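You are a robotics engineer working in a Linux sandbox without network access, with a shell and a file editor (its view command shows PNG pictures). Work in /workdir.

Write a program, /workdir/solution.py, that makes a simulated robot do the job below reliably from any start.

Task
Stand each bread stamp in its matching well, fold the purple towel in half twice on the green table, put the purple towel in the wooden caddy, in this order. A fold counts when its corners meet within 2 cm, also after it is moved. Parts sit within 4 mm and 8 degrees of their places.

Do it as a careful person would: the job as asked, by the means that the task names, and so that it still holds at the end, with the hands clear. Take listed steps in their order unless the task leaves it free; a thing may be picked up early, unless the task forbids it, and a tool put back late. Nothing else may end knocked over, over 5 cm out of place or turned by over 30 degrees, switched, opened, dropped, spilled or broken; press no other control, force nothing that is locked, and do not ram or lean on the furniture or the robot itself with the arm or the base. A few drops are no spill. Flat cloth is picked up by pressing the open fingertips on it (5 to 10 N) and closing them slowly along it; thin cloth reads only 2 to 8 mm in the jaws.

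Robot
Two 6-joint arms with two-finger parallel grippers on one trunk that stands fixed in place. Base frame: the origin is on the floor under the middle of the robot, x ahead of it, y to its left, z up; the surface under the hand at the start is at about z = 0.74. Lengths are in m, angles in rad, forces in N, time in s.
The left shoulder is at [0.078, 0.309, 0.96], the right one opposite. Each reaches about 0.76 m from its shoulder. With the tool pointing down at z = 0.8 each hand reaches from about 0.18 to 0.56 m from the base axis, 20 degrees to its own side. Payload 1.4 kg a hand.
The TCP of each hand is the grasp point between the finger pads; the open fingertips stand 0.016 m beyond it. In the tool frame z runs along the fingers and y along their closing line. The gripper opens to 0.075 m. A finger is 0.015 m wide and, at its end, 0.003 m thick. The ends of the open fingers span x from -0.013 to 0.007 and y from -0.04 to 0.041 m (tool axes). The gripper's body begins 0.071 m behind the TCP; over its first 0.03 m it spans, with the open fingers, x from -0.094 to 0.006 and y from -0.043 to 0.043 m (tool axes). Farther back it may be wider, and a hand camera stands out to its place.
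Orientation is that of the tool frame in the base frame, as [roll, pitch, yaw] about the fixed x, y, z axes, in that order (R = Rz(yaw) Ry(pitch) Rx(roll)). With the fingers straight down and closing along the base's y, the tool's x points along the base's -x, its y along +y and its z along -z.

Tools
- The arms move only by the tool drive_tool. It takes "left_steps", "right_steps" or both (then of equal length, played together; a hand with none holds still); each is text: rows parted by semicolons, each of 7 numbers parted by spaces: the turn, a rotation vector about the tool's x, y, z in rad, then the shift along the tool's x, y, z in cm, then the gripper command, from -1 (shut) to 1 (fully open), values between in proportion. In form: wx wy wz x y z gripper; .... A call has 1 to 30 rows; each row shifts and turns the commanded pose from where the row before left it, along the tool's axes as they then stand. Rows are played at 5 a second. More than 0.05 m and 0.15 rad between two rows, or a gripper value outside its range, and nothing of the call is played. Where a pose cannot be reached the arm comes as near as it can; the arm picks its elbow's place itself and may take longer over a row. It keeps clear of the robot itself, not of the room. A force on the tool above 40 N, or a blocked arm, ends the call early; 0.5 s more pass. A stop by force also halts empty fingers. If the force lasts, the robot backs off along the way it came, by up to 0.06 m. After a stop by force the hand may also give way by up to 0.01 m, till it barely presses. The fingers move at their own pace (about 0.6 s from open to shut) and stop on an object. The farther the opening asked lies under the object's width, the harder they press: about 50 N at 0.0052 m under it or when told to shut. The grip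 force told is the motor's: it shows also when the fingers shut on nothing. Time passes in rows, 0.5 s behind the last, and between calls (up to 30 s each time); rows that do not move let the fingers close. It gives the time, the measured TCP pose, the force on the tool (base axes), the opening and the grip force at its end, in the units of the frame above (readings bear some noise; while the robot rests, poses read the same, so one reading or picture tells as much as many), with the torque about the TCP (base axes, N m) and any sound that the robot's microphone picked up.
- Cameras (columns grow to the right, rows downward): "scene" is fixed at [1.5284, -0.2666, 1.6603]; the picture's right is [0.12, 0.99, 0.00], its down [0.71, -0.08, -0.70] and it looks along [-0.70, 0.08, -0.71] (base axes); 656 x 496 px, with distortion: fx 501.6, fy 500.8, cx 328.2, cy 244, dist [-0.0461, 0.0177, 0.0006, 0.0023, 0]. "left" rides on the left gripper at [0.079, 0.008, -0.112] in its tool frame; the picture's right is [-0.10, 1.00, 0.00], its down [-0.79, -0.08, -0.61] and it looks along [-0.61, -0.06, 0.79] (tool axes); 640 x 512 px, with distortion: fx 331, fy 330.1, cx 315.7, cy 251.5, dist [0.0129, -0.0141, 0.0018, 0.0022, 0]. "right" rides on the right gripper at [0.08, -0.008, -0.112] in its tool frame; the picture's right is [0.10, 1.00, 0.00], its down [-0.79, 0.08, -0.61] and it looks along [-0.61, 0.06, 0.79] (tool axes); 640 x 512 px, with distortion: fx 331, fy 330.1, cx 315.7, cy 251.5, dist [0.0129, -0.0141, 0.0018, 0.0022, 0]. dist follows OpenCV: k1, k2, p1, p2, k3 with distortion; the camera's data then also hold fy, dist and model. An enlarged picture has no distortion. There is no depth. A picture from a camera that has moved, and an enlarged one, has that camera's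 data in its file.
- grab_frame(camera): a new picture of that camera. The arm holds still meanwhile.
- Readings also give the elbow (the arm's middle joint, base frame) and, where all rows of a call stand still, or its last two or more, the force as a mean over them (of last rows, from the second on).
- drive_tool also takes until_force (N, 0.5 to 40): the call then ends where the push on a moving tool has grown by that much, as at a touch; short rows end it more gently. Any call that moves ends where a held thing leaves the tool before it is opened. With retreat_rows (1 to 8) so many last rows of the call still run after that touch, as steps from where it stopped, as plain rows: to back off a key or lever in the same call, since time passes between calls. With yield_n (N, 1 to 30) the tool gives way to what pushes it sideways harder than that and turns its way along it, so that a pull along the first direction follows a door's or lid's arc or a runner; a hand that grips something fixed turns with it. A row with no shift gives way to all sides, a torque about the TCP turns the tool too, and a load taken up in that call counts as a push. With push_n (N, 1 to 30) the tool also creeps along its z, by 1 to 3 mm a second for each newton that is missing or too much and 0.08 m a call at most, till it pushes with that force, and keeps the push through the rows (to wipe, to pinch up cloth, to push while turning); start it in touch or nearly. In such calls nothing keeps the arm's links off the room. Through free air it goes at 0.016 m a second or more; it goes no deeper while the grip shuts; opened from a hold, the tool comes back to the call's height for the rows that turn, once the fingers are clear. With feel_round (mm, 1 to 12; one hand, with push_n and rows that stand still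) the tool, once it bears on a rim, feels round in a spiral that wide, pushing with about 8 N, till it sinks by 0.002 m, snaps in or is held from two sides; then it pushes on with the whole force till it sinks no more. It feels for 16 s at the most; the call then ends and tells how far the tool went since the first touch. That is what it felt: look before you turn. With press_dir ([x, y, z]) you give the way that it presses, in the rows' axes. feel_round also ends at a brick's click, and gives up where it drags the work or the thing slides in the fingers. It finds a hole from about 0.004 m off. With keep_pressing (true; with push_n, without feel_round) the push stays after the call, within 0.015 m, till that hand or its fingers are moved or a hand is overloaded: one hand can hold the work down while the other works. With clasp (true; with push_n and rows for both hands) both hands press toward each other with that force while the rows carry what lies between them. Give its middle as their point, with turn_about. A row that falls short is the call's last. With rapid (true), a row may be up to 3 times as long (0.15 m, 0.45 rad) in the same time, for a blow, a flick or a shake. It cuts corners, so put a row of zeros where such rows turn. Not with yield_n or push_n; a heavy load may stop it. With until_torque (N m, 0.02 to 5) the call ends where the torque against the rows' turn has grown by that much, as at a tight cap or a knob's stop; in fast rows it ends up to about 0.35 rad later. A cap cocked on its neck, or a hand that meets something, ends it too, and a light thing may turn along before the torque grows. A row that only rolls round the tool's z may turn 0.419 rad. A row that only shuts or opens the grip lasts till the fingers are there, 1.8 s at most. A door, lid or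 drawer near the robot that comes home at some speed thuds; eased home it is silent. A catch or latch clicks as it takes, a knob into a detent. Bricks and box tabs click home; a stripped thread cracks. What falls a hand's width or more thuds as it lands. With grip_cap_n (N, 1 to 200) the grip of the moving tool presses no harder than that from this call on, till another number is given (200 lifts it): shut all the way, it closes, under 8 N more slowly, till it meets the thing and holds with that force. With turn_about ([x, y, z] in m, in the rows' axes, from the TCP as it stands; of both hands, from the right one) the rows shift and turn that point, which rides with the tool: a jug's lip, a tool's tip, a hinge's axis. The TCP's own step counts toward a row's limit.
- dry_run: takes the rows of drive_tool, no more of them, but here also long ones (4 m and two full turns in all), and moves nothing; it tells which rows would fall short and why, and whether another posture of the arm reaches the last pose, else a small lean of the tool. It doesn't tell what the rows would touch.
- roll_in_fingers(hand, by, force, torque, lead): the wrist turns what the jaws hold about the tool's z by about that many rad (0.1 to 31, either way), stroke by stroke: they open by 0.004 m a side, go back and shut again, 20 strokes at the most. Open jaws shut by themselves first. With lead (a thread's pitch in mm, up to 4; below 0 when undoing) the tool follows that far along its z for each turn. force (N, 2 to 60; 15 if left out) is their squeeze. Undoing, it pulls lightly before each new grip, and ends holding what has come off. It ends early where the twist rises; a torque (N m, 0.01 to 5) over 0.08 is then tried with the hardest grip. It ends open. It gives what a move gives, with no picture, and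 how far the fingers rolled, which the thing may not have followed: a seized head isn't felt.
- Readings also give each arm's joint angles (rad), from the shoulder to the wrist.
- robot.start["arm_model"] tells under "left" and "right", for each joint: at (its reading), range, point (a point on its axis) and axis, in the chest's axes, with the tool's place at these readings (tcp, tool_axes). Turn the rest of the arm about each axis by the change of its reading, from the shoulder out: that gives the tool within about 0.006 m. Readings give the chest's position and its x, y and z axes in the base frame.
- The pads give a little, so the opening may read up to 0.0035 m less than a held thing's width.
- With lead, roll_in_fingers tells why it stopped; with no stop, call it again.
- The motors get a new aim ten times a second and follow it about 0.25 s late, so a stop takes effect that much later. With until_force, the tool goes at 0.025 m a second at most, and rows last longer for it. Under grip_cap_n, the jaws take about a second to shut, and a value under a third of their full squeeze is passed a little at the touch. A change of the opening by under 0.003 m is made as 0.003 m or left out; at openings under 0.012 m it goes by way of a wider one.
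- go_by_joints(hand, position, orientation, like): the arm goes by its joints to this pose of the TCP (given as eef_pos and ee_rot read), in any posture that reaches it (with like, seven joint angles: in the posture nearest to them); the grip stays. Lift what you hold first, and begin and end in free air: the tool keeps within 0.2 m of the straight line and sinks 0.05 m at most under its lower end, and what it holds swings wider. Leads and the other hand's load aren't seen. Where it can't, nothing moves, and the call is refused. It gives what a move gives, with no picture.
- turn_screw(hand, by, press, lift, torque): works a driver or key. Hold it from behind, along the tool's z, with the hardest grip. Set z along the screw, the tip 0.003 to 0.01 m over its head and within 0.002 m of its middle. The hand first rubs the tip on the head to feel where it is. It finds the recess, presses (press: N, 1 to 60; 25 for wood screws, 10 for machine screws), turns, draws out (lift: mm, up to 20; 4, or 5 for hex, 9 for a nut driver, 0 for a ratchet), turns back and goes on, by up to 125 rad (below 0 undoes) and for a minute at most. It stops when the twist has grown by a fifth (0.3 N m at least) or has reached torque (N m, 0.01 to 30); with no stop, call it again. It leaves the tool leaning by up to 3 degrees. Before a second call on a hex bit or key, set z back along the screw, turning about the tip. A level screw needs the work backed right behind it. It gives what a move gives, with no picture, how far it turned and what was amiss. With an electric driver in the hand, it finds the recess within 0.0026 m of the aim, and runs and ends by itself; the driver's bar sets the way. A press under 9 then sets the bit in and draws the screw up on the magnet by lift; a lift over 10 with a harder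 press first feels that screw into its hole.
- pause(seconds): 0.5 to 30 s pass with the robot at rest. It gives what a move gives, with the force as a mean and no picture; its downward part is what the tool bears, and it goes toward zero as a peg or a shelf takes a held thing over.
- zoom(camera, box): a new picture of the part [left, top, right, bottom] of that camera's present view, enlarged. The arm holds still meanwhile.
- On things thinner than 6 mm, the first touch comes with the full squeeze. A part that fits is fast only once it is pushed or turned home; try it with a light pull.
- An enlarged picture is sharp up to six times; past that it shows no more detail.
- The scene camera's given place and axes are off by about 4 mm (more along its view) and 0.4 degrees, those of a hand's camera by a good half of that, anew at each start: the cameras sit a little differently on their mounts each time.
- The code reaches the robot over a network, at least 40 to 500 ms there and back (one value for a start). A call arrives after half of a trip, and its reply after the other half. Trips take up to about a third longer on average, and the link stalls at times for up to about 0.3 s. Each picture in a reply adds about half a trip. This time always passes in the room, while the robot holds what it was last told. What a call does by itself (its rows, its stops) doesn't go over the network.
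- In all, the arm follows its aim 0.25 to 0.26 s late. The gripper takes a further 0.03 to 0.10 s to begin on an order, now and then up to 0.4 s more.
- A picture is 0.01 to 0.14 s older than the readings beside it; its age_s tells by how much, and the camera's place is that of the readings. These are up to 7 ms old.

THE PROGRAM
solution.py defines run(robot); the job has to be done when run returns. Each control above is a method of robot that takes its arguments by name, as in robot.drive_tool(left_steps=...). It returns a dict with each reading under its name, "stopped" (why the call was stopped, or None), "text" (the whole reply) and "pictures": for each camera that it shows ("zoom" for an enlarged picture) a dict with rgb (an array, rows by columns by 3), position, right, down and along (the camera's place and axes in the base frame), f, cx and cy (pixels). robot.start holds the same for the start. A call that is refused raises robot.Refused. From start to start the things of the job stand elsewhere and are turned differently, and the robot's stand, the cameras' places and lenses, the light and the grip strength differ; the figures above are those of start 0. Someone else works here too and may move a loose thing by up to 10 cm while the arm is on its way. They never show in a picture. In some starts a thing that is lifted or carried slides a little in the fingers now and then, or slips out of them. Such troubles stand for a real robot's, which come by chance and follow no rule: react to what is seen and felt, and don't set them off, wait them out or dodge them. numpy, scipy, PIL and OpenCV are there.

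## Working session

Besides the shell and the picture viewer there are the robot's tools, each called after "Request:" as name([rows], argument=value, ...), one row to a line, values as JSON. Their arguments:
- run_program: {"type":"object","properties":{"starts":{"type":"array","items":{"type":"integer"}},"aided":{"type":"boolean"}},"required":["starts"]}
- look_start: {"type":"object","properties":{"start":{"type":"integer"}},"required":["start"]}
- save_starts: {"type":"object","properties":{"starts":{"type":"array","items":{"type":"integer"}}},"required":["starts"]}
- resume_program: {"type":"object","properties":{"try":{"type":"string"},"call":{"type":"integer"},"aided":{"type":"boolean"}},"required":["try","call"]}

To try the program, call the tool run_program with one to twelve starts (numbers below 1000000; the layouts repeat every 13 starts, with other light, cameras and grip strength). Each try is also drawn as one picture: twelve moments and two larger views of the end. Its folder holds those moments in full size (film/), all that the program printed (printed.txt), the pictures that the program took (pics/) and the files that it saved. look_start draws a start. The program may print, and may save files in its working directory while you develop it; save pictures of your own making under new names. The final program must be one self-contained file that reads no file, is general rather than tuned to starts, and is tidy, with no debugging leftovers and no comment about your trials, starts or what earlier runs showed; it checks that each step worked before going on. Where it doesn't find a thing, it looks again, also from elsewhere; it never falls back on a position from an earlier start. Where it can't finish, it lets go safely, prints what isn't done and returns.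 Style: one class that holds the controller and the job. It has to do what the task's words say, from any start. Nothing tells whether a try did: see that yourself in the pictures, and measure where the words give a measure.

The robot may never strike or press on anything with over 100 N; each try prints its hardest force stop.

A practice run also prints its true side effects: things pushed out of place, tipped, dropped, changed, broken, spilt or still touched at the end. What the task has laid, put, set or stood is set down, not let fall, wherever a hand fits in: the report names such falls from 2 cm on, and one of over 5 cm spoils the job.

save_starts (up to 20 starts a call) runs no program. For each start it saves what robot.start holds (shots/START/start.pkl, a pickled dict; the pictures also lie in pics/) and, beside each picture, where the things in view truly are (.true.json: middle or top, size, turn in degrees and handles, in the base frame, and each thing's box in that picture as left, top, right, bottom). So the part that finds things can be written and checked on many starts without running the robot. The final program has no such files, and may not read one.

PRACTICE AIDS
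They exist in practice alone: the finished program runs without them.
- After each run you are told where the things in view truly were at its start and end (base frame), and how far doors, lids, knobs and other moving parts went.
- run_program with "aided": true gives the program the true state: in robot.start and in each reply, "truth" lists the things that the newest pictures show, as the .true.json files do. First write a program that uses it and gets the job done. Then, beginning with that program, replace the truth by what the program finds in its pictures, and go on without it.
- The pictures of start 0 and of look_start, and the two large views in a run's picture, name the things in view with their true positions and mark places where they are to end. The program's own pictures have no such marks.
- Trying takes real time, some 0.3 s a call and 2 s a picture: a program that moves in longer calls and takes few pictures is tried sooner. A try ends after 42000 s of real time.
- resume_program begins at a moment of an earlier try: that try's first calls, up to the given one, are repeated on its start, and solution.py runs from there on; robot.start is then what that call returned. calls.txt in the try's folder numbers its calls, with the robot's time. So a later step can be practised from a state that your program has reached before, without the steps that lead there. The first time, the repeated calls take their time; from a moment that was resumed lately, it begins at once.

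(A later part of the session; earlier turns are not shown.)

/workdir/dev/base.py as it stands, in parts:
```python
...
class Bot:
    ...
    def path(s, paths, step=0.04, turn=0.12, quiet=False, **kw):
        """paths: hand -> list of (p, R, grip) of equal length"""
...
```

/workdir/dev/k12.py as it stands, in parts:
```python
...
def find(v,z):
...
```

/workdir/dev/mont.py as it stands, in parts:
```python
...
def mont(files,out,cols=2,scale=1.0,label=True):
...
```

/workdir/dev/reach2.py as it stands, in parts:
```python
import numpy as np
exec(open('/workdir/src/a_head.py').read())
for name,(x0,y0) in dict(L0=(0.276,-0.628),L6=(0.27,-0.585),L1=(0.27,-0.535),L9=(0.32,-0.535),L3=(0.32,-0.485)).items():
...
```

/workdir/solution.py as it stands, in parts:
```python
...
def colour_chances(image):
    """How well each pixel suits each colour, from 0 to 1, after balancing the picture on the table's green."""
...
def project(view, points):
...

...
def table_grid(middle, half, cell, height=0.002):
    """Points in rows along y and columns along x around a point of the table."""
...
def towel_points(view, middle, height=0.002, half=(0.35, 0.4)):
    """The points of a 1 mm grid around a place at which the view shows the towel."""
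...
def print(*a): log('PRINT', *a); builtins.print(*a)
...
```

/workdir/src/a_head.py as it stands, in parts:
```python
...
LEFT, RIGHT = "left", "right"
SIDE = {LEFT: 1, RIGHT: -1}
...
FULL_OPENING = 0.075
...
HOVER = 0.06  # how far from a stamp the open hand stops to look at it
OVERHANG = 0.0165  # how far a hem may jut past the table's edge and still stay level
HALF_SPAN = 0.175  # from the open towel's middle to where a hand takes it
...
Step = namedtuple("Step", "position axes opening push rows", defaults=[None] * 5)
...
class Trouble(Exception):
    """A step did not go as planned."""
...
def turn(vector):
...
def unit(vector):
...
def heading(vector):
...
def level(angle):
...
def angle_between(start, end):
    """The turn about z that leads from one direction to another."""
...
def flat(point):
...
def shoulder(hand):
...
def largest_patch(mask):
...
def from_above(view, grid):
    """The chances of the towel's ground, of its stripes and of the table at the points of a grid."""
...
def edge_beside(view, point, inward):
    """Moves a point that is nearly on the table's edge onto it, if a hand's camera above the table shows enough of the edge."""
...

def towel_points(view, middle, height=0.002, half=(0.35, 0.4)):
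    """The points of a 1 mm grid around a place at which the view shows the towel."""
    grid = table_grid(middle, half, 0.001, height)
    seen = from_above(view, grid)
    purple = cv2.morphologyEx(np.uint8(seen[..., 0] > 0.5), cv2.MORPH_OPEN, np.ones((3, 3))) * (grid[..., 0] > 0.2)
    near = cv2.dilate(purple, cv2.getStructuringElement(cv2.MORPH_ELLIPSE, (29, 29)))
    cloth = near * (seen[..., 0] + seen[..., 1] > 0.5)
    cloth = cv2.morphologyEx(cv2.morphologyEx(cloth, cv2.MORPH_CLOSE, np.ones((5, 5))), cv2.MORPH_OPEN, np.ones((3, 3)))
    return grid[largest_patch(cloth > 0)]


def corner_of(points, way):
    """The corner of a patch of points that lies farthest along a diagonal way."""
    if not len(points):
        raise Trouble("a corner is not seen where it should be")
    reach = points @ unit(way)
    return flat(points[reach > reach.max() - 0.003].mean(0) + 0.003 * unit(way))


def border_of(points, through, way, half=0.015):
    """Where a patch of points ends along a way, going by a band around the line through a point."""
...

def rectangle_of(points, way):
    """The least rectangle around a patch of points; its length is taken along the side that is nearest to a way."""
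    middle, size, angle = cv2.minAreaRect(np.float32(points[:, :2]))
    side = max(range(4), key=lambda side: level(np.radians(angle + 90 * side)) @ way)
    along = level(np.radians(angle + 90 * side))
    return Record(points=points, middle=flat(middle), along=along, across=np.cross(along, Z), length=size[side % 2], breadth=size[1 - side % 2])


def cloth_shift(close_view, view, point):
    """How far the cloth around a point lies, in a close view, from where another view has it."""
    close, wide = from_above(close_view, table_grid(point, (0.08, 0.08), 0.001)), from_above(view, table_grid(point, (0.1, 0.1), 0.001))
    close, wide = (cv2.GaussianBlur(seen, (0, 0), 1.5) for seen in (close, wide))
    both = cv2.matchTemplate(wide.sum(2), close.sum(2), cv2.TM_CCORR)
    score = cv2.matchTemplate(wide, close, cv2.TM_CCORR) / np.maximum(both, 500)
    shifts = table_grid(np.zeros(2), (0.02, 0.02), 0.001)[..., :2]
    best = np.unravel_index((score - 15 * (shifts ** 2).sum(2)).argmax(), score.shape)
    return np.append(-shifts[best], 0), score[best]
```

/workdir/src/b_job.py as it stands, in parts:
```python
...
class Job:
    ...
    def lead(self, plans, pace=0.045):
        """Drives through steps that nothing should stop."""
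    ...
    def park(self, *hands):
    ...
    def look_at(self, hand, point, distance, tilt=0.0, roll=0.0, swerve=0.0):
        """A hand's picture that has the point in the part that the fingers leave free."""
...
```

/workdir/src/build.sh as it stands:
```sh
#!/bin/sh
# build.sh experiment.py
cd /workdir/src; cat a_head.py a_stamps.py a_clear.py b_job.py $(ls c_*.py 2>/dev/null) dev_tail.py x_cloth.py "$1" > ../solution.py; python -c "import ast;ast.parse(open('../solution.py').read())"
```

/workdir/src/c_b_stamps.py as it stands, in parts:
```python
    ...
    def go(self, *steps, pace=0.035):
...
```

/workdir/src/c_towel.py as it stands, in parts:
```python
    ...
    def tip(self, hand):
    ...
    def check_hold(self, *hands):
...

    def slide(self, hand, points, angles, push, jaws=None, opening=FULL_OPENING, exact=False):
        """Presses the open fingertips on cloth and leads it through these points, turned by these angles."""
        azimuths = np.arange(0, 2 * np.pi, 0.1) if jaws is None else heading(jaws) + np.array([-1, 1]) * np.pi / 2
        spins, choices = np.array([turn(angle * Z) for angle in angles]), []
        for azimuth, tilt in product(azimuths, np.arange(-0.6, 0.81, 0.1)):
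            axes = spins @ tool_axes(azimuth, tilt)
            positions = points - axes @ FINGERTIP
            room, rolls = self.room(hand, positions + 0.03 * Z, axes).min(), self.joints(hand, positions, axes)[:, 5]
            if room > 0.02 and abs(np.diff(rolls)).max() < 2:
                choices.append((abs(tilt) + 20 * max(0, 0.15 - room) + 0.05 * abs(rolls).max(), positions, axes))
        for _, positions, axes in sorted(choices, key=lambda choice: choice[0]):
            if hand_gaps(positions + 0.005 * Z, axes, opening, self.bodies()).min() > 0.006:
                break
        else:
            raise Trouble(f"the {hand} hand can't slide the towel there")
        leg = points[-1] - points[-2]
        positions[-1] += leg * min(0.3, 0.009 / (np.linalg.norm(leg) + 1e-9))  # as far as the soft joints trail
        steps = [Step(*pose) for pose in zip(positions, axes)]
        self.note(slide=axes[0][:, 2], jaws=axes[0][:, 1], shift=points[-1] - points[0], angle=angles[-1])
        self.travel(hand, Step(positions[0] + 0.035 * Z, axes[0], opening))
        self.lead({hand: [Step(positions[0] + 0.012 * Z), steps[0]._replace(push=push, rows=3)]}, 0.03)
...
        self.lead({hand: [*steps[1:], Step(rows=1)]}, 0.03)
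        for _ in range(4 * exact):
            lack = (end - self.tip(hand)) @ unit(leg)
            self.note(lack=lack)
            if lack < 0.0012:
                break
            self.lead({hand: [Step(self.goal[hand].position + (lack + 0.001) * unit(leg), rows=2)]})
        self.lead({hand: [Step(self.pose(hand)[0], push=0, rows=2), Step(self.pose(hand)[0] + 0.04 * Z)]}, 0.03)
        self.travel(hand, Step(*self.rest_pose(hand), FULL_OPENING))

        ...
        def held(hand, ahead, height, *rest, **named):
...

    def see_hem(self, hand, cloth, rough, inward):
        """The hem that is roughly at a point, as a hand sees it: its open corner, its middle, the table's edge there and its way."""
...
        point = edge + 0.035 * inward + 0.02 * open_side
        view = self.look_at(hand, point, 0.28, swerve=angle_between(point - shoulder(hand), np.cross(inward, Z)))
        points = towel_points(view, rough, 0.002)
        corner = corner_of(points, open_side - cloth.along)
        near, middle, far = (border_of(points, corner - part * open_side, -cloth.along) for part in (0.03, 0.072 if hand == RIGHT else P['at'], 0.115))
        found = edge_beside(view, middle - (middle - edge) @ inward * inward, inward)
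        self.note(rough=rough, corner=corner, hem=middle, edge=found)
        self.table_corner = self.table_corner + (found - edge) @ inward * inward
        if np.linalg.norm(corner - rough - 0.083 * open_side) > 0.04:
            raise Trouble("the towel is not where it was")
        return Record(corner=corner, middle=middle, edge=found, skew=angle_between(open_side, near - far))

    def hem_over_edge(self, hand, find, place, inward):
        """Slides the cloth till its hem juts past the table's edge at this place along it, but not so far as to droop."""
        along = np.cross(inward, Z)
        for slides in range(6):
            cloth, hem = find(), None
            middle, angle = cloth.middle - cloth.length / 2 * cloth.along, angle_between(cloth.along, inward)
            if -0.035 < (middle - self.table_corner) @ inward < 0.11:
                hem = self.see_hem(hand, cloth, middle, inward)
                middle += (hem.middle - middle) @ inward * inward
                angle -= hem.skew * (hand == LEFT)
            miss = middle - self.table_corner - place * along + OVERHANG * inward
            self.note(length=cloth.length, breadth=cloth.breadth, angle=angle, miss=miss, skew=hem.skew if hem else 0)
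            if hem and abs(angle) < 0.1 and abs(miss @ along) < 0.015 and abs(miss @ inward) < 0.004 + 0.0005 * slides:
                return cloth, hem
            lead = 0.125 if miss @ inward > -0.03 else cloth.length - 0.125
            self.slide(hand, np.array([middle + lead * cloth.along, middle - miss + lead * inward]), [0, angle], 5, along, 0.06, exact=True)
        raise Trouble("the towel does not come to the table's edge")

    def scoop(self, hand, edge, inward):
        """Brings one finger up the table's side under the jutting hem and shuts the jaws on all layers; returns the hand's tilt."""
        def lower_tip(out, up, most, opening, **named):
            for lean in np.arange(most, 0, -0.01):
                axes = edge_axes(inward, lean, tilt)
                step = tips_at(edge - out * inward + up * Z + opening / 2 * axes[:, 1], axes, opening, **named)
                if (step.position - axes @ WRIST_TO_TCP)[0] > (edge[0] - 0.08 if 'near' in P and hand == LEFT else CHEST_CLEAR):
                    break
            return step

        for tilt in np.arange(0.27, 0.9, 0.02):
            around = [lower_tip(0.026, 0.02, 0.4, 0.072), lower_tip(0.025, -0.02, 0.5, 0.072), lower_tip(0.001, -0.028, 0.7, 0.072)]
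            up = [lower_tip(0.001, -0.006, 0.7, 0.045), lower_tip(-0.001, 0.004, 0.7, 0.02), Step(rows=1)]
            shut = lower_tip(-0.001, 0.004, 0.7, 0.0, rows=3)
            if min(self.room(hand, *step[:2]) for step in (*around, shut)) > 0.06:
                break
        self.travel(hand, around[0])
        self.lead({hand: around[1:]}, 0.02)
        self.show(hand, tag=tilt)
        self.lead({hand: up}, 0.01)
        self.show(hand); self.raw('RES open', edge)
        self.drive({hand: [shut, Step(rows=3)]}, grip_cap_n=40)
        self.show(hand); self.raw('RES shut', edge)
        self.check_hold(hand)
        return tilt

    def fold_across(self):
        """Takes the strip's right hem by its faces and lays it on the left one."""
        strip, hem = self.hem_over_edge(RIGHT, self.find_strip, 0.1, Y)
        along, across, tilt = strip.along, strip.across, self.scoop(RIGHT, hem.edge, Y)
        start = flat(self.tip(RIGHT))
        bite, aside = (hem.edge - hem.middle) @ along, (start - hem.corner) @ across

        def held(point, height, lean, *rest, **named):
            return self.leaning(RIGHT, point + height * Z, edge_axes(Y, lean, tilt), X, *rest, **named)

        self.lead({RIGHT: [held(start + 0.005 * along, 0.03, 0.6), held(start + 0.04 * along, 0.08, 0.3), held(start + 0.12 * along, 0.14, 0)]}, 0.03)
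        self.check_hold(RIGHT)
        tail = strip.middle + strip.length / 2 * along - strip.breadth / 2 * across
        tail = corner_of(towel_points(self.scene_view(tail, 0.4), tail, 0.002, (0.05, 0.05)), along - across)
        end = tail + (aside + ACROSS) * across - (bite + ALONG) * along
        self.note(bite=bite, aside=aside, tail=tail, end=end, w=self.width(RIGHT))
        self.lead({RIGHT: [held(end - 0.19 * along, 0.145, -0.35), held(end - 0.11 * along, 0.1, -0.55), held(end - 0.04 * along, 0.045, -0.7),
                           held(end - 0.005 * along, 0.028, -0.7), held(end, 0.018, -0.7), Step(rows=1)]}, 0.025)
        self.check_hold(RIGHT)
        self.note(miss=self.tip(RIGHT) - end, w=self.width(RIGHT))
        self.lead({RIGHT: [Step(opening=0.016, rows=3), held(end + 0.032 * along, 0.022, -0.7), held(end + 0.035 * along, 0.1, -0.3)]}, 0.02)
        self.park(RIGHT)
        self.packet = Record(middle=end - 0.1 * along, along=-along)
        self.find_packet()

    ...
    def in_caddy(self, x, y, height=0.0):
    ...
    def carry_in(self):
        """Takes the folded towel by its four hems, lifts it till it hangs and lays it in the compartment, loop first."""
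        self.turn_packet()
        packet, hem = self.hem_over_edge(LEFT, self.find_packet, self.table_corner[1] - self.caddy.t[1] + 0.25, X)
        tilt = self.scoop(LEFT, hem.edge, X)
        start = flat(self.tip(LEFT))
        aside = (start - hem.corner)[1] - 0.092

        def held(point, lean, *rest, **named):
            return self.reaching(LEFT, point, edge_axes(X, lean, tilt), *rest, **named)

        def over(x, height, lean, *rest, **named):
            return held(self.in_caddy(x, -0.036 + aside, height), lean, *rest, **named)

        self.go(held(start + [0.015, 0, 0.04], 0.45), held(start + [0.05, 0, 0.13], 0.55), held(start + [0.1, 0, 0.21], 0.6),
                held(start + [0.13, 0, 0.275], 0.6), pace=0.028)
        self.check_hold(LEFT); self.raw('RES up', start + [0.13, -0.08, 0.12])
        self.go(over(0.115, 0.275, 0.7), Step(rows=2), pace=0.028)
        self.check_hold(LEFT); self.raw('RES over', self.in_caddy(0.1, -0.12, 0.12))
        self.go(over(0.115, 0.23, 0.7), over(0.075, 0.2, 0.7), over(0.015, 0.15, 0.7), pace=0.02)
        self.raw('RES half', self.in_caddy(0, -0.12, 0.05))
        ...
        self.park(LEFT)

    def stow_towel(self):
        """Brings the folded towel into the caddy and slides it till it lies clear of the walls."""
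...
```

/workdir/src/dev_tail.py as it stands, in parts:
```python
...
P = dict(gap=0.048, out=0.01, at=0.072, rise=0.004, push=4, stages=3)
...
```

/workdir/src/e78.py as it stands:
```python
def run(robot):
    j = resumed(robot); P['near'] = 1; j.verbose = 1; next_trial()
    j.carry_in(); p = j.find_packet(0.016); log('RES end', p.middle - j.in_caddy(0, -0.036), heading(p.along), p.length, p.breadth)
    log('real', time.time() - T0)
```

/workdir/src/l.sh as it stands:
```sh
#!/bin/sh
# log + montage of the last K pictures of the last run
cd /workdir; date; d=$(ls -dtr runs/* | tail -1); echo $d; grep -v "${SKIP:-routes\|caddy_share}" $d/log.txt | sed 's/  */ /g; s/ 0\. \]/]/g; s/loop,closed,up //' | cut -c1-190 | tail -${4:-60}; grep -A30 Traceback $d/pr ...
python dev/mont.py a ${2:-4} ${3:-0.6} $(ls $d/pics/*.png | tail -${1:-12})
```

Request:
resume_program(try="111_start9", call=112, aided=true)

```text
start 9: the program crashed; ended at 348 s after 59 calls; force stops 0; side effects: none; picture: runs/113_start9/film.png
truly, at the start (base frame, m): wooden caddy middle [0.52, 0.19, 0.755], turned 90.0 degrees; smallest bread stamp middle [0.471, 0.505, 0.754], turned -179.0 degrees; small bread stamp middle [0.665, 0.386, 0.796], turned -93.0 degrees; medium bread stamp middle [0.406, 0.4, 0.796], turned 90.0 degrees; large bread stamp middle [0.482, 0.37, 0.796], turned 176.0 degrees; largest bread stamp middle [0.574, 0.397, 0.796], turned -87.0 degrees; purple towel middle [0.511, -0.349, 0.738], its own corners [[0.709, -0.145, 0.741], [0.397, -0.094, 0.742], [0.321, -0.546, 0.73], [0.633, -0.539, 0.675]], 96% lying open; green table top [0.72, 0.07, 0.74], turned 90.0 degrees; wooden caddy top [0.52, 0.154, 0.748], turned 90.0 degrees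; stamp board middle [0.54, 0.4, 0.745], turned 90.0 degrees
truly, at the end (base frame, m): wooden caddy middle [0.52, 0.19, 0.755], turned 90.0 degrees; smallest bread stamp middle [0.471, 0.505, 0.754], turned -179.0 degrees; small bread stamp middle [0.665, 0.386, 0.796], turned -93.0 degrees; medium bread stamp middle [0.406, 0.4, 0.796], turned 90.0 degrees; large bread stamp middle [0.482, 0.37, 0.796], turned 176.0 degrees; largest bread stamp middle [0.574, 0.397, 0.796], turned -87.0 degrees; purple towel middle [0.428, -0.058, 0.744], its own corners [[0.322, -0.144, 0.741], [0.33, -0.152, 0.743], [0.323, -0.138, 0.744], [0.335, -0.142, 0.747]], 27% lying open; green table top [0.72, 0.07, 0.74], turned 90.0 degrees; wooden caddy top [0.52, 0.154, 0.748], turned 90.0 degrees; stamp board middle [0.54, 0.4, 0.745], turned 90.0 degrees
Traceback (most recent call last):
  File "solution.py", line 1702, in run
    j.carry_in(); p = j.find_packet(0.016); log('RES end', p.middle - j.in_caddy(0, -0.036), heading(p.along), p.length, p.breadth)
    ~~~~~~~~~~^^
  File "solution.py", line 1541, in carry_in
    packet, hem = self.hem_over_edge(LEFT, self.find_packet, self.table_corner[1] - self.caddy.t[1] + 0.25, X)
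                  ~~~~~~~~~~~~~~~~~~^^^^^^^^^^^^^^^^^^^^^^^^^^^^^^^^^^^^^^^^^^^^^^^^^^^^^^^^^^^^^^^^^^^^^^^^^^
  File "solution.py", line 1466, in hem_over_edge
    raise Trouble("the towel does not come to the table's edge")
<run_path>.Trouble: the towel does not come to the table's edge
```

```bash
cd /workdir && sh src/l.sh 8 4 0.6
```

```text
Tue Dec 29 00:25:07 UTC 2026
runs/113_start9
TRIAL at=0.043
TOWEL seen #1 at [ 0.308 -0.145 0.741] [12 2 6] [1 5 3] [ 8 -9 2] max 16 top 0.766 open 0.27
 note #1 length 0.2382 breadth 0.185 miss [-0.046 -0.007] angle -0.0079
TOWEL seen #2 at [ 0.308 -0.145 0.741] [12 2 6] [1 5 3] [ 8 -9 2] max 16 top 0.766 open 0.27
 note #4 rough [ 0.2967 -0.0695 0.74 ] corner [ 0.3159 -0.1632 0.74 ] hem [ 0.3074 -0.1207 0.74 ] edge [ 0.3253 -0.1207 0.74 ]
 note #4 length 0.2392 breadth 0.1841 angle -0.1944 miss [-0.0014 -0.0094] skew 0.118
 note #4 slide [ 0.1987 0. -0.9801] jaws [0. 1. 0.] shift [ 0.0018 -0.0001] angle -0.1944
 note #7 lack -0.0004
TOWEL seen #10 at [ 0.303 -0.132 0.739] [13 1 8] [2 5 5] [ 8 -8 4] max 15 top 0.766 open 0.27
 note #12 rough [ 0.2993 -0.0538 0.74 ] corner [ 0.3086 -0.1498 0.74 ] hem [ 0.2923 -0.1064 0.74 ] edge [ 0.3224 -0.1064 0.74 ]
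 note #12 length 0.242 breadth 0.1878 angle 0.0922 miss [-0.0136 0.0063] skew -0.0706
 note #12 slide [ 0.1987 0. -0.9801] jaws [0. 1. 0.] shift [ 0.0136 -0.0036] angle 0.0922
 note #15 lack 0.0032
 note #16 lack 0.0015
 note #17 lack -0.0005
TOWEL seen #20 at [ 0.324 -0.148 0.741] [13 2 6] [2 5 3] [ 8 -9 2] max 15 top 0.766 open 0.27
 note #22 rough [ 0.3191 -0.0666 0.74 ] corner [ 0.3283 -0.1583 0.74 ] hem [ 0.3201 -0.1152 0.74 ] edge [ 0.3238 -0.1152 0.74 ]
 note #22 length 0.2409 breadth 0.1828 angle 0.0913 miss [ 0.0128 -0.0066] skew -0.0775
 note #22 slide [ 0.2955 0. -0.9553] jaws [0. 1. 0.] shift [-0.0128 0.0083] angle 0.0913
 note #25 lack 0.011
 note #26 lack 0.0013
 note #27 lack 0.0007
TOWEL seen #30 at [ 0.325 -0.149 0.741] [13 1 6] [2 5 3] [ 8 -9 2] max 15 top 0.766 open 0.27
 note #32 rough [ 0.3108 -0.0708 0.74 ] corner [ 0.3278 -0.1591 0.74 ] hem [ 0.3205 -0.1166 0.74 ] edge [ 0.3237 -0.1166 0.74 ]
 note #32 length 0.2399 breadth 0.1823 angle -0.2118 miss [ 0.0133 -0.0108] skew 0.119
 note #32 slide [ 0.1987 0. -0.9801] jaws [0. 1. 0.] shift [-0.0128 -0.0008] angle -0.2118
 note #35 lack 0.008
 note #36 lack 0.0066
 note #37 lack 0.0013
 note #38 lack 0.0003
TOWEL seen #41 at [ 0.3 -0.129 0.737] [13 1 10] [2 5 7] [ 8 -10 6] max 16 top 0.766 open 0.27
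 note #43 rough [ 0.2948 -0.0516 0.74 ] corner [ 0.3045 -0.1469 0.74 ] hem [ 0.2878 -0.1038 0.74 ] edge [ 0.3223 -0.1038 0.74 ]
 note #43 length 0.2417 breadth 0.188 angle 0.0817 miss [-0.018 0.0084] skew -0.0764
 note #43 slide [ 0.1987 0. -0.9801] jaws [0. 1. 0.] shift [ 0.018 -0.0078] angle 0.0817
 note #46 lack 0.0047
 note #47 lack -0.0002
TOWEL seen #50 at [ 0.324 -0.147 0.741] [13 1 6] [2 5 3] [ 7 -9 2] max 15 top 0.766 open 0.27
 note #52 rough [ 0.3195 -0.0662 0.74 ] corner [ 0.3211 -0.1543 0.74 ] hem [ 0.3202 -0.1113 0.74 ] edge [ 0.3265 -0.1113 0.74 ]
 note #52 length 0.2407 breadth 0.1825 angle 0.0844 miss [ 0.0102 -0.0062] skew -0.0545
 note #52 slide [ 0.2955 0. -0.9553] jaws [0. 1. 0.] shift [-0.0101 0.0099] angle 0.0844
 note #55 lack 0.0118
 note #56 lack 0.0047
 note #57 lack -0.0008
  File "solution.py", line 1541, in carry_in
    packet, hem = self.hem_over_edge(LEFT, self.find_packet, self.table_corner[1] - self.caddy.t[1] + 0.25, X)
  File "solution.py", line 1466, in hem_over_edge
    raise Trouble("the towel does not come to the table's edge")
<run_path>.Trouble: the towel does not come to the table's edge
```

View /workdir/v/a.png

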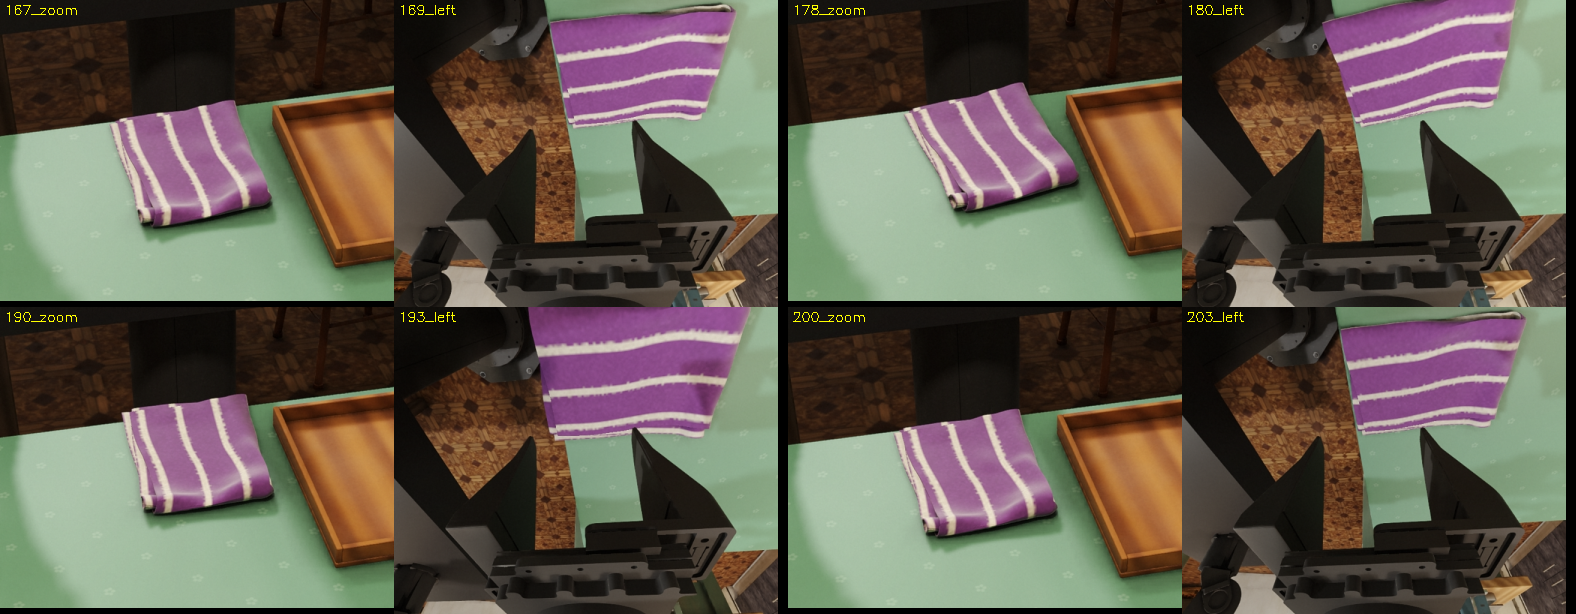

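```bash
cd /workdir && cat > /tmp/t3.py <<'E'
import sys,pickle,glob
sys.path.insert(0,'/workdir'); sys.path.insert(0,'/workdir/dev')
from solution import *
import solution
from mont import mont
def load(f):
    d=pickle.load(open(f,'rb')); v=d['view']; v.image=v.rgb.astype(np.float32); v.chance=colour_chances(v.image); return d,v
ims=[]
for f in sorted(glob.glob('runs/113_start9/*left.view'))[:4]:
    d,v=load(f)
    mid=np.array([0.41,-0.07,0.74])
    g=table_grid(mid,(0.15,0.13),0.001)
    im=cv2.remap(v.rgb,project(v,g).astype(np.float32),None,cv2.INTER_LINEAR)[...,::-1].copy()
    pts=towel_points(v,mid,0.002,(0.15,0.13)); m=np.zeros(g.shape[:2],np.uint8); ij=np.rint((pts[:,:2]-g[0,0,:2])*1000).astype(int); m[ij[:,0],ij[:,1]]=1
    im=cv2.resize(im,None,fx=2,fy=2); cs,_=cv2.findContours(cv2.resize(m,None,fx=2,fy=2,interpolation=0),0,1); cv2.drawContours(im,cs,-1,(0,255,255),1)
    for c in d['truth']['purple towel']['own_corners']:
        p=(np.array(c)+d['off']-g[0,0])[:2]*2000; cv2.circle(im,(int(p[1]),int(p[0])),2,(0,0,255),-1)
    ims.append(im[:400])
mont(ims,'/workdir/v/a.png',2,1.3)
E
python /tmp/t3.py
```

```text
(no output)
```

View /workdir/v/a.png

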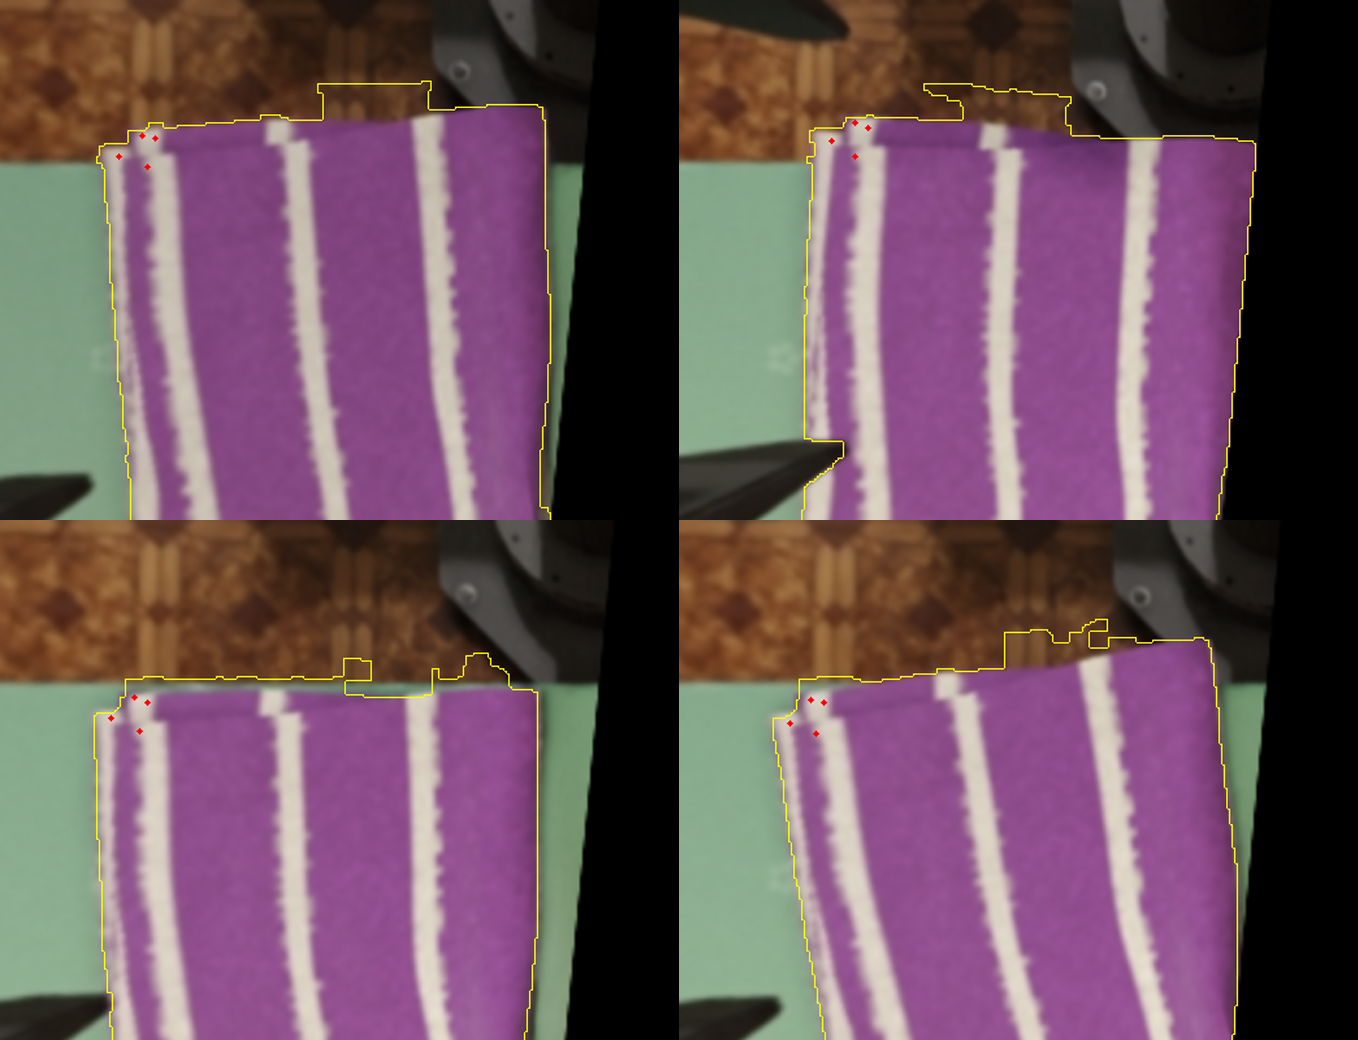

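```bash
cd /workdir && python - <<'E'
p='src/a_head.py'; s=open(p).read()
a=s.index('def towel_points'); b=s.index('def corner_of')
s=s[:a]+'''def towel_points(view, middle, height=0.002, half=(0.35, 0.4), rim=True):
    """The points of a 1 mm grid around a place at which the view shows the towel, with its light rim or only as far as it is purple."""
    grid = table_grid(middle, half, 0.001, height)
    seen, disc = from_above(view, grid), cv2.getStructuringElement(cv2.MORPH_ELLIPSE, (29, 29))
    purple = cv2.morphologyEx(np.uint8(seen[..., 0] > 0.5), cv2.MORPH_OPEN, np.ones((3, 3))) * (grid[..., 0] > 0.2)
    near = cv2.dilate(purple, disc)
    cloth = near * (seen[..., 0] + seen[..., 1] > 0.5) if rim else cv2.erode(near, disc)
    cloth = cv2.morphologyEx(cv2.morphologyEx(cloth, cv2.MORPH_CLOSE, np.ones((5, 5))), cv2.MORPH_OPEN, np.ones((3, 3)))
    return grid[largest_patch(cloth > 0)]


'''+s[b:]
open(p,'w').write(s)
E
sh src/build.sh e78.py; cat > /tmp/t4.py <<'E'
import sys,pickle,glob
sys.path.insert(0,'/workdir'); sys.path.insert(0,'/workdir/dev')
from solution import *
def load(f):
    d=pickle.load(open(f,'rb')); v=d['view']; v.image=v.rgb.astype(np.float32); v.chance=colour_chances(v.image); return d,v
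for f in sorted(glob.glob('runs/113_start9/*left.view')):
    d,v=load(f); n=int(f.split('/')[-1][:3]); d2,s=load(f[:16]+'%03d_scene.view'%(n-2))
    mid=np.array([0.41,-0.07,0.74]); pts=towel_points(s,mid,0.008); r=rectangle_of(pts,X)
    w,V=np.linalg.eigh(np.cov(pts[:,:2].T)); pca=heading(V[:,1]*np.sign(V[0,1]))
    rough=r.middle-r.length/2*r.along
    full,pur=towel_points(v,rough),towel_points(v,rough,rim=False)
    side=border_of(full,rough+0.04*r.along,r.across)
    H=[border_of(pur,side-a*r.across,-r.along) for a in (0.04,0.07,0.125)]
    e=edge_beside(v,np.array([0.322,H[0][1],0]),X)
    C=np.array(d['truth']['purple towel']['own_corners'])
    print(n,'rect %.3f pca %.3f hem %.3f'%(heading(r.along),pca,angle_between(-Y,H[0]-H[2])),'over',[round((e[0]-h[0])*1000,1) for h in H],'true',((0.32-C[:,0])*1000).round(),'side',(side[1]*1000).round(),(C[:,1]*1000).round(), 'edge',e[0].round(4))
E
python /tmp/t4.py
```

```text
4 rect 0.008 pca 0.021 hem 0.024 over [np.float64(18.7), np.float64(19.7), np.float64(20.8)] true [12.  4. 11.  0.] side -159.0 [-145. -154. -140. -143.] edge 0.3253
12 rect -0.021 pca -0.150 hem -0.095 over [np.float64(16.9), np.float64(14.1), np.float64(8.8)] true [17. 10. 15.  4.] side -150.0 [-132. -141. -127. -132.] edge 0.3223
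22 rect -0.007 pca -0.029 hem -0.035 over [np.float64(-1.1), np.float64(-2.0), np.float64(-4.1)] true [ -4. -12.  -6. -17.] side -163.0 [-148. -157. -143. -146.] edge 0.3243
32 rect 0.090 pca 0.110 hem 0.095 over [np.float64(2.1), np.float64(5.4), np.float64(10.1)] true [ -5. -14.  -6. -18.] side -161.0 [-149. -157. -144. -147.] edge 0.3238
43 rect 0.000 pca -0.130 hem -0.094 over [np.float64(21.5), np.float64(18.5), np.float64(13.5)] true [20. 13. 18.  7.] side -146.0 [-129. -139. -124. -129.] edge 0.3225
52 rect -0.023 pca -0.018 hem -0.026 over [np.float64(1.4), np.float64(1.2), np.float64(-0.8)] true [ -4. -11.  -6. -17.] side -164.0 [-147. -156. -142. -146.] edge 0.3267
```

```bash
cd /workdir && python - <<'E'
p='src/a_head.py'; s=open(p).read()
a=s.index('def rectangle_of'); b=s.index('def cloth_shift')
s=s[:a]+'''def rectangle_of(points, way):
    """The rectangle around a patch of points, along its main axes; its length is taken along the one that is nearest to a way."""
    main = heading(np.linalg.eigh(np.cov(points[:, :2].T))[1][:, 1])
    along = max((level(main + side * np.pi / 2) for side in range(4)), key=lambda side: side @ way)
    axes = np.array([along, np.cross(along, Z)])
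    low, high = np.percentile(points @ axes.T, [1, 99], axis=0)
    length, breadth = (high - low) / 0.98
    return Record(middle=flat((low + high) / 2 @ axes), along=along, across=axes[1], length=length, breadth=breadth)


'''+s[b:]
s=s.replace("OVERHANG = 0.0165","OVERHANG = 0.0175")
open(p,'w').write(s)
p='src/c_towel.py'; s=open(p).read()
a=s.index('    def see_hem('); b=s.index('    def scoop')
s=s[:a]+'''    def see_hem(self, hand, cloth, rough, inward):
        """The hem that is roughly at a point, as a hand sees it: the point to grip, its distance from the open side and the table's edge."""
        edge, open_side = rough - (rough - self.table_corner) @ inward * inward, SIDE[hand] * cloth.across
        point = edge + 0.035 * inward + 0.02 * open_side
        view = self.look_at(hand, point, 0.28, swerve=angle_between(point - shoulder(hand), np.cross(inward, Z)))
        side = border_of(towel_points(view, rough), rough + 0.04 * cloth.along, open_side)
        grip = border_of(towel_points(view, rough, rim=False), side - (0.072 if hand == RIGHT else P['at']) * open_side, -cloth.along)
        found = edge_beside(view, grip - (grip - edge) @ inward * inward, inward)
        self.note(rough=rough, side=side, hem=grip, edge=found)
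        self.table_corner = self.table_corner + (found - edge) @ inward * inward
        if abs((grip - rough) @ cloth.along) > 0.03 or abs((side - rough) @ open_side - cloth.breadth / 2) > 0.03:
            raise Trouble("the towel is not where it was")
        return Record(grip=grip, side=side, edge=found)

    def hem_over_edge(self, hand, find, place, inward):
        """Slides the cloth till its hem juts past the table's edge at this place along it, but not so far as to droop."""
        along = np.cross(inward, Z)
        for slides in range(6):
            cloth = find()
            middle, angle = cloth.middle - cloth.length / 2 * cloth.along, angle_between(cloth.along, inward)
            hem = self.see_hem(hand, cloth, middle, inward) if -0.04 < (middle - self.table_corner) @ inward < 0.11 else None
            grip = hem.grip if hem else middle
            short, aside = (grip - self.table_corner) @ inward + OVERHANG, (middle - self.table_corner) @ along - place
            self.note(length=cloth.length, breadth=cloth.breadth, angle=angle, short=short, aside=aside)
            if hem and abs(angle) < 0.1 and abs(aside) < 0.016 and abs(short) < 0.004 + 0.0005 * slides:
                return cloth, hem
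            spot = middle + (0.125 if short > -0.03 else cloth.length - 0.125) * cloth.along
            goal = grip - short * inward - aside * along + turn(angle * Z) @ (spot - grip)
            self.slide(hand, np.array([spot, goal]), [0, angle], 5, along, 0.06, inward)
        raise Trouble("the towel does not come to the table's edge")

'''+s[b:]
s=s.replace("opening=FULL_OPENING, exact=False):","opening=FULL_OPENING, exact=None):")
s=s.replace('''        """Presses the open fingertips on cloth and leads it through these points, turned by these angles."""''','''        """Presses the open fingertips on cloth and leads it through these points, turned by these angles.

        The jaws may be wanted along a given line, and the length of the slide may be wanted exact along another.
        """''')
s=s.replace('''        end = self.tip(hand) + points[-1] - points[0] + 0.002 * unit(leg)  # the cloth yields before it follows
        self.lead({hand: [*steps[1:], Step(rows=1)]}, 0.03)
        for _ in range(4 * exact):
            lack = (end - self.tip(hand)) @ unit(leg)
            self.note(lack=lack)
            if lack < 0.0012:
                break
            self.lead({hand: [Step(self.goal[hand].position + (lack + 0.001) * unit(leg), rows=2)]})
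''','''        end = self.tip(hand) + points[-1] - points[0]
        self.lead({hand: [*steps[1:], Step(rows=1)]}, 0.03)
        for _ in range(0 if exact is None else 4):
            way = exact * np.sign(leg @ exact)
            lack = (end - self.tip(hand)) @ way + 0.002  # the cloth yields before it follows
            self.note(lack=lack)
            if lack < 0.0012:
                break
            self.lead({hand: [Step(self.goal[hand].position + (lack + 0.001) * way, rows=2)]})
''')
s=s.replace("bite, aside = (hem.edge - hem.middle) @ along, (start - hem.corner) @ across","bite, aside = (hem.edge - hem.grip) @ along, (start - hem.side) @ across")
s=s.replace("aside = (start - hem.corner)[1] - 0.092","aside = (hem.side - start) @ packet.across - 0.092")
open(p,'w').write(s)
E
echo "at=0.043" > trials.txt; sh src/build.sh e78.py
```

```text
(no output)
```

Request:
resume_program(try="111_start9", call=112, aided=true)

```text
start 9: the program ran to its end; ended at 257 s after 21 calls; force stops 0; side effects: none; picture: runs/114_start9/film.png
truly, at the start (base frame, m): wooden caddy middle [0.52, 0.19, 0.755], turned 90.0 degrees; smallest bread stamp middle [0.471, 0.505, 0.754], turned -179.0 degrees; small bread stamp middle [0.665, 0.386, 0.796], turned -93.0 degrees; medium bread stamp middle [0.406, 0.4, 0.796], turned 90.0 degrees; large bread stamp middle [0.482, 0.37, 0.796], turned 176.0 degrees; largest bread stamp middle [0.574, 0.397, 0.796], turned -87.0 degrees; purple towel middle [0.511, -0.349, 0.738], its own corners [[0.709, -0.145, 0.741], [0.397, -0.094, 0.742], [0.321, -0.546, 0.73], [0.633, -0.539, 0.675]], 96% lying open; green table top [0.72, 0.07, 0.74], turned 90.0 degrees; wooden caddy top [0.52, 0.154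, 0.748], turned 90.0 degrees; stamp board middle [0.54, 0.4, 0.745], turned 90.0 degrees
truly, at the end (base frame, m): wooden caddy middle [0.52, 0.19, 0.755], turned 90.0 degrees; smallest bread stamp middle [0.471, 0.505, 0.754], turned -179.0 degrees; small bread stamp middle [0.665, 0.386, 0.796], turned -93.0 degrees; medium bread stamp middle [0.406, 0.4, 0.796], turned 90.0 degrees; large bread stamp middle [0.482, 0.37, 0.796], turned 176.0 degrees; largest bread stamp middle [0.574, 0.397, 0.796], turned -87.0 degrees; purple towel middle [0.518, 0.134, 0.755], its own corners [[0.395, 0.079, 0.749], [0.399, 0.068, 0.751], [0.397, 0.082, 0.752], [0.406, 0.075, 0.754]], 25% lying open; green table top [0.72, 0.07, 0.74], turned 90.0 degrees; wooden caddy top [0.52, 0.154, 0.748], turned 90.0 degrees; stamp board middle [0.54, 0.4, 0.745], turned 90.0 degrees
```

```bash
cd /workdir && sh src/l.sh 8 4 0.6
```

```text
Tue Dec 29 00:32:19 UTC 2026
runs/114_start9
TRIAL at=0.043
TOWEL seen #1 at [ 0.308 -0.145 0.741] [12 2 6] [1 5 3] [ 8 -9 2] max 16 top 0.766 open 0.27
 note #1 length 0.2284 breadth 0.1656 miss [-0.0456 -0.0081] angle -0.0262
TOWEL seen #2 at [ 0.308 -0.145 0.741] [12 2 6] [1 5 3] [ 8 -9 2] max 16 top 0.766 open 0.27
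 note #4 rough [ 0.3058 -0.0707 0.74 ] side [ 0.3477 -0.1586 0.74 ] hem [ 0.3066 -0.1165 0.74 ] edge [ 0.3239 -0.1165 0.74 ]
 note #4 length 0.2285 breadth 0.1657 angle -0.022 short 0.0003 aside 0.0107
0.27 #6 l t 232.8 [ 0.342 -0.1123 0.7483] err [-2. -2.9 3.7] [-0. 0.5 -0.2] dq [ 4. -6. -13. 24. -7. 4.] F [-2.1, 0.7, 2.7] w 0.0722 0.2
 #7 l t 234.2 [ 0.3271 -0.1075 0.758 ] err [ 0.5 1.9 -3.6] [ 0.5 -0.1 0.3] dq [-0. 9. -1. -2. 7. 2.] F [0.8, -3.5, 0.1] w 0.0328 0.1
RES open #8 tip [ 330. -114. 745.] [ 306 -142 750] [ 310 -151 749] [ 306 -138 754] [ 314 -141 751] top 0.766 w 0.0328
 #9 l t 236.8 [ 0.3279 -0.1184 0.7724] err [ 9.2 -9. 15.2] [-1.5 -2.8 0.3] dq [ 1. -15. -19. -13. 34. -10.] F [-0.7, 0.0, 3.1] w 0.0043 35.3
RES shut #10 tip [ 330. -126. 760.] [ 318 -150 781] [ 320 -158 782] [ 318 -143 789] [ 320 -146 787] top 0.789 w 0.0043
RES up #12 tip [ 461. -126. 1016.] [ 440 -155 1034] [ 441 -163 1036] [ 439 -147 1042] [ 441 -151 1040] top 1.042 w 0.0039
RES over #14 tip [ 632. 96. 1013.] [ 610 67 1033] [ 611 59 1034] [ 608 74 1040] [ 610 71 1039] top 1.04 w 0.0039
RES half #16 tip [533. 96. 884.] [513 70 903] [514 61 904] [511 76 911] [513 73 909] top 0.911 w 0.0039
RES down #18 tip [441. 95. 772.] [422 70 791] [423 62 792] [420 77 799] [422 74 798] top 0.799 w 0.0039
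TOWEL seen #21 at [0.395 0.079 0.749] [12 -2 5] [1 3 3] [ 6 -10 2] max 14 top 0.782 open 0.25
RES end [-0.0087 -0.0159] 0.008200168096603733 0.2345455814772647 0.15071612048496208
real 291.56518030166626
```

View /workdir/v/a.png

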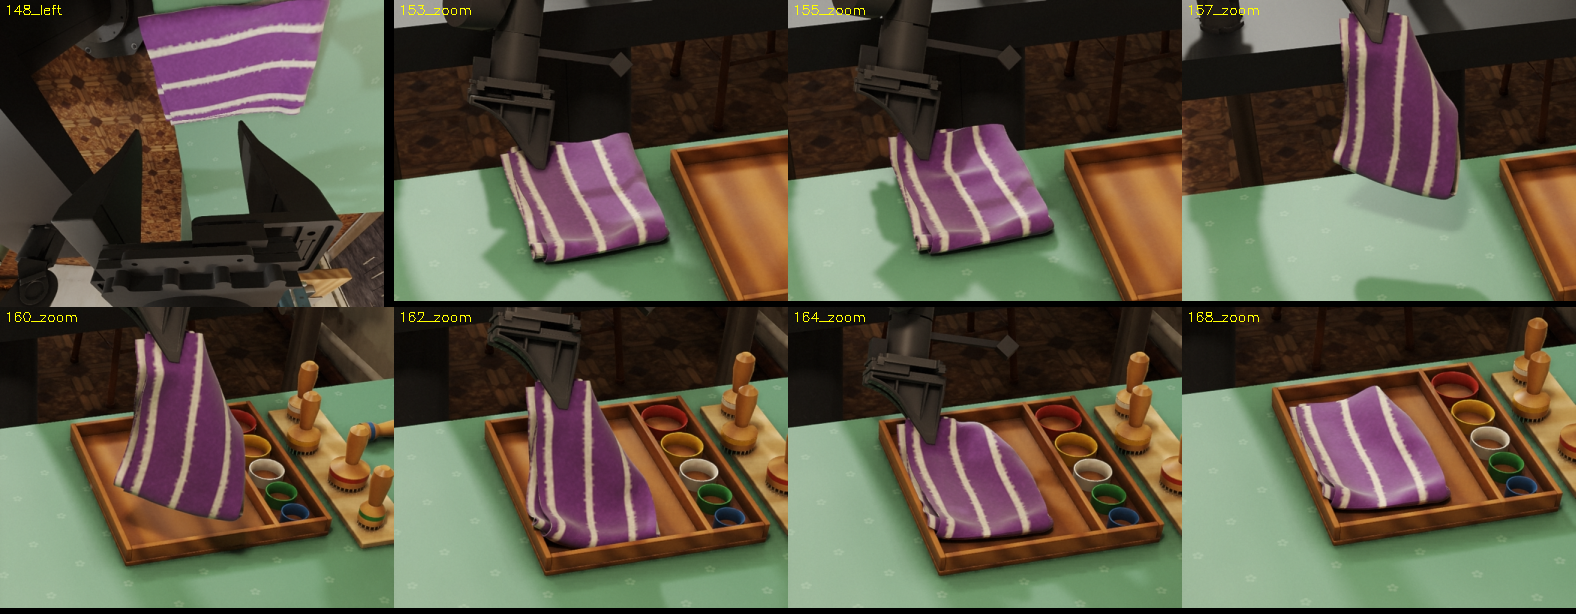

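```bash
cd /workdir && python - <<'E'
p='src/c_towel.py'; s=open(p).read()
a=s.index("        def over(x, height"); b=s.index("    def stow_towel")
s=s[:a]+'''        def over(x, y, height, lean=0.7):
            return held(self.in_caddy(x, y - 0.036 + aside, height), lean)

        self.go(held(start + [0.015, 0, 0.04], 0.45), held(start + [0.05, 0, 0.13], 0.55), held(start + [0.1, 0, 0.21], 0.6),
                held(start + [0.13, 0, 0.285], 0.6), pace=0.028)
        self.check_hold(LEFT)
        path = P['path']
        self.go(over(*path[0]), Step(rows=2), pace=0.028)
        self.check_hold(LEFT); self.raw('RES over', self.in_caddy(0.1, -0.12, 0.12))
        self.go(*[over(*one) for one in path[1:4]], pace=0.02)
        self.raw('RES half', self.in_caddy(0, -0.12, 0.05))
        self.go(*[over(*one) for one in path[4:-2]], pace=0.02)
        self.raw('RES low', self.in_caddy(0, -0.12, 0.05))
        self.go(*[over(*one) for one in path[-2:]], Step(rows=1), pace=0.02)
        self.packet = Record(middle=self.in_caddy(0, -0.036), along=X)
        self.raw('RES down', self.in_caddy(0, -0.12, 0.05))
        self.go(Step(opening=0.018, rows=3), over(-0.11, 0, 0.036), over(-0.122, 0, 0.12, 0.5), pace=0.02)
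        self.park(LEFT)

'''+s[b:]
s=s.replace("packet.across - 0.092","packet.across - 0.082")
open(p,'w').write(s)
E
echo "at=0.055, path=[(0.11,0.015,0.285),(0.11,0.02,0.24),(0.075,0.04,0.2),(0.02,0.06,0.145),(-0.03,0.06,0.095),(-0.06,0.035,0.06),(-0.075,0,0.03)]" > trials.txt; sh src/build.sh e78.py
```

```text
(no output)
```

Request:
resume_program(try="111_start9", call=112, aided=true)

```text
start 9: the program ran to its end; ended at 259 s after 22 calls; force stops 0; side effects: none; picture: runs/115_start9/film.png
truly, at the start (base frame, m): wooden caddy middle [0.52, 0.19, 0.755], turned 90.0 degrees; smallest bread stamp middle [0.471, 0.505, 0.754], turned -179.0 degrees; small bread stamp middle [0.665, 0.386, 0.796], turned -93.0 degrees; medium bread stamp middle [0.406, 0.4, 0.796], turned 90.0 degrees; large bread stamp middle [0.482, 0.37, 0.796], turned 176.0 degrees; largest bread stamp middle [0.574, 0.397, 0.796], turned -87.0 degrees; purple towel middle [0.511, -0.349, 0.738], its own corners [[0.709, -0.145, 0.741], [0.397, -0.094, 0.742], [0.321, -0.546, 0.73], [0.633, -0.539, 0.675]], 96% lying open; green table top [0.72, 0.07, 0.74], turned 90.0 degrees; wooden caddy top [0.52, 0.154, 0.748], turned 90.0 degrees; stamp board middle [0.54, 0.4, 0.745], turned 90.0 degrees
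truly, at the end (base frame, m): wooden caddy middle [0.52, 0.19, 0.755], turned 90.0 degrees; smallest bread stamp middle [0.471, 0.505, 0.754], turned -179.0 degrees; small bread stamp middle [0.665, 0.386, 0.796], turned -93.0 degrees; medium bread stamp middle [0.406, 0.4, 0.796], turned 90.0 degrees; large bread stamp middle [0.482, 0.37, 0.796], turned 176.0 degrees; largest bread stamp middle [0.574, 0.397, 0.796], turned -87.0 degrees; purple towel middle [0.512, 0.159, 0.752], its own corners [[0.405, 0.077, 0.749], [0.41, 0.069, 0.751], [0.404, 0.082, 0.753], [0.414, 0.077, 0.754]], 27% lying open; green table top [0.72, 0.07, 0.74], turned 90.0 degrees; wooden caddy top [0.52, 0.154, 0.748], turned 90.0 degrees; stamp board middle [0.54, 0.4, 0.745], turned 90.0 degrees
```

```bash
cd /workdir && sh src/l.sh 6 3 0.7 12
```

```text
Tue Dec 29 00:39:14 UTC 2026
runs/115_start9
0.27 #6 l t 232.9 [ 0.3414 -0.1017 0.7492] err [-3.8 -3.5 4.6] [ 0.2 0.7 -0.4] dq [ 7. -9. -15. 33. -9. 5.] F [-1.1, -0.4, 1.2] w 0.0722 0.5
 #7 l t 234.7 [ 0.3229 -0.0974 0.7582] err [-4.9 0.8 -3.4] [ 0.8 0.8 -0.2] dq [ 7. 7. -6. 19. -5. 7.] F [-4.1, 3.3, 4.1] w 0.0211 7.6
RES open #8 tip [ 325. -104. 745.] [ 301 -143 753] [ 306 -152 753] [ 302 -138 760] [ 308 -141 756] top 0.767 w 0.0211
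 #9 l t 237.4 [ 0.3271 -0.1086 0.7721] err [ 7.3 -10.4 14.9] [-2. -2.3 0.1] dq [ 2. -19. -15. -17. 22. -6.] F [-0.1, 0.7, 2.8] w 0.0039 35.9
RES shut #10 tip [ 329. -116. 759.] [ 315 -153 773] [ 316 -161 773] [ 314 -145 786] [ 319 -148 786] top 0.787 w 0.0039
RES over #13 tip [ 627. 131. 1022.] [ 604 90 1036] [ 609 81 1037] [ 601 98 1046] [ 606 95 1047] top 1.048 w 0.0039
RES half #15 tip [537. 175. 879.] [514 134 893] [519 126 895] [512 142 904] [516 139 904] top 0.906 w 0.0039
RES low #17 tip [489. 176. 831.] [464 138 844] [470 128 846] [464 144 857] [468 142 857] top 0.859 w 0.0039
RES down #19 tip [442. 116. 768.] [421 79 780] [424 70 781] [419 86 792] [423 83 792] top 0.794 w 0.0039
TOWEL seen #22 at [0.405 0.077 0.749] [9 0 5] [-1 5 4] [ 5 -8 2] max 14 top 0.772 open 0.27
RES end [-0.0099 0.005] 0.10666328718601024 0.22282587089916273 0.1624513223906717
real 292.4106869697571
```

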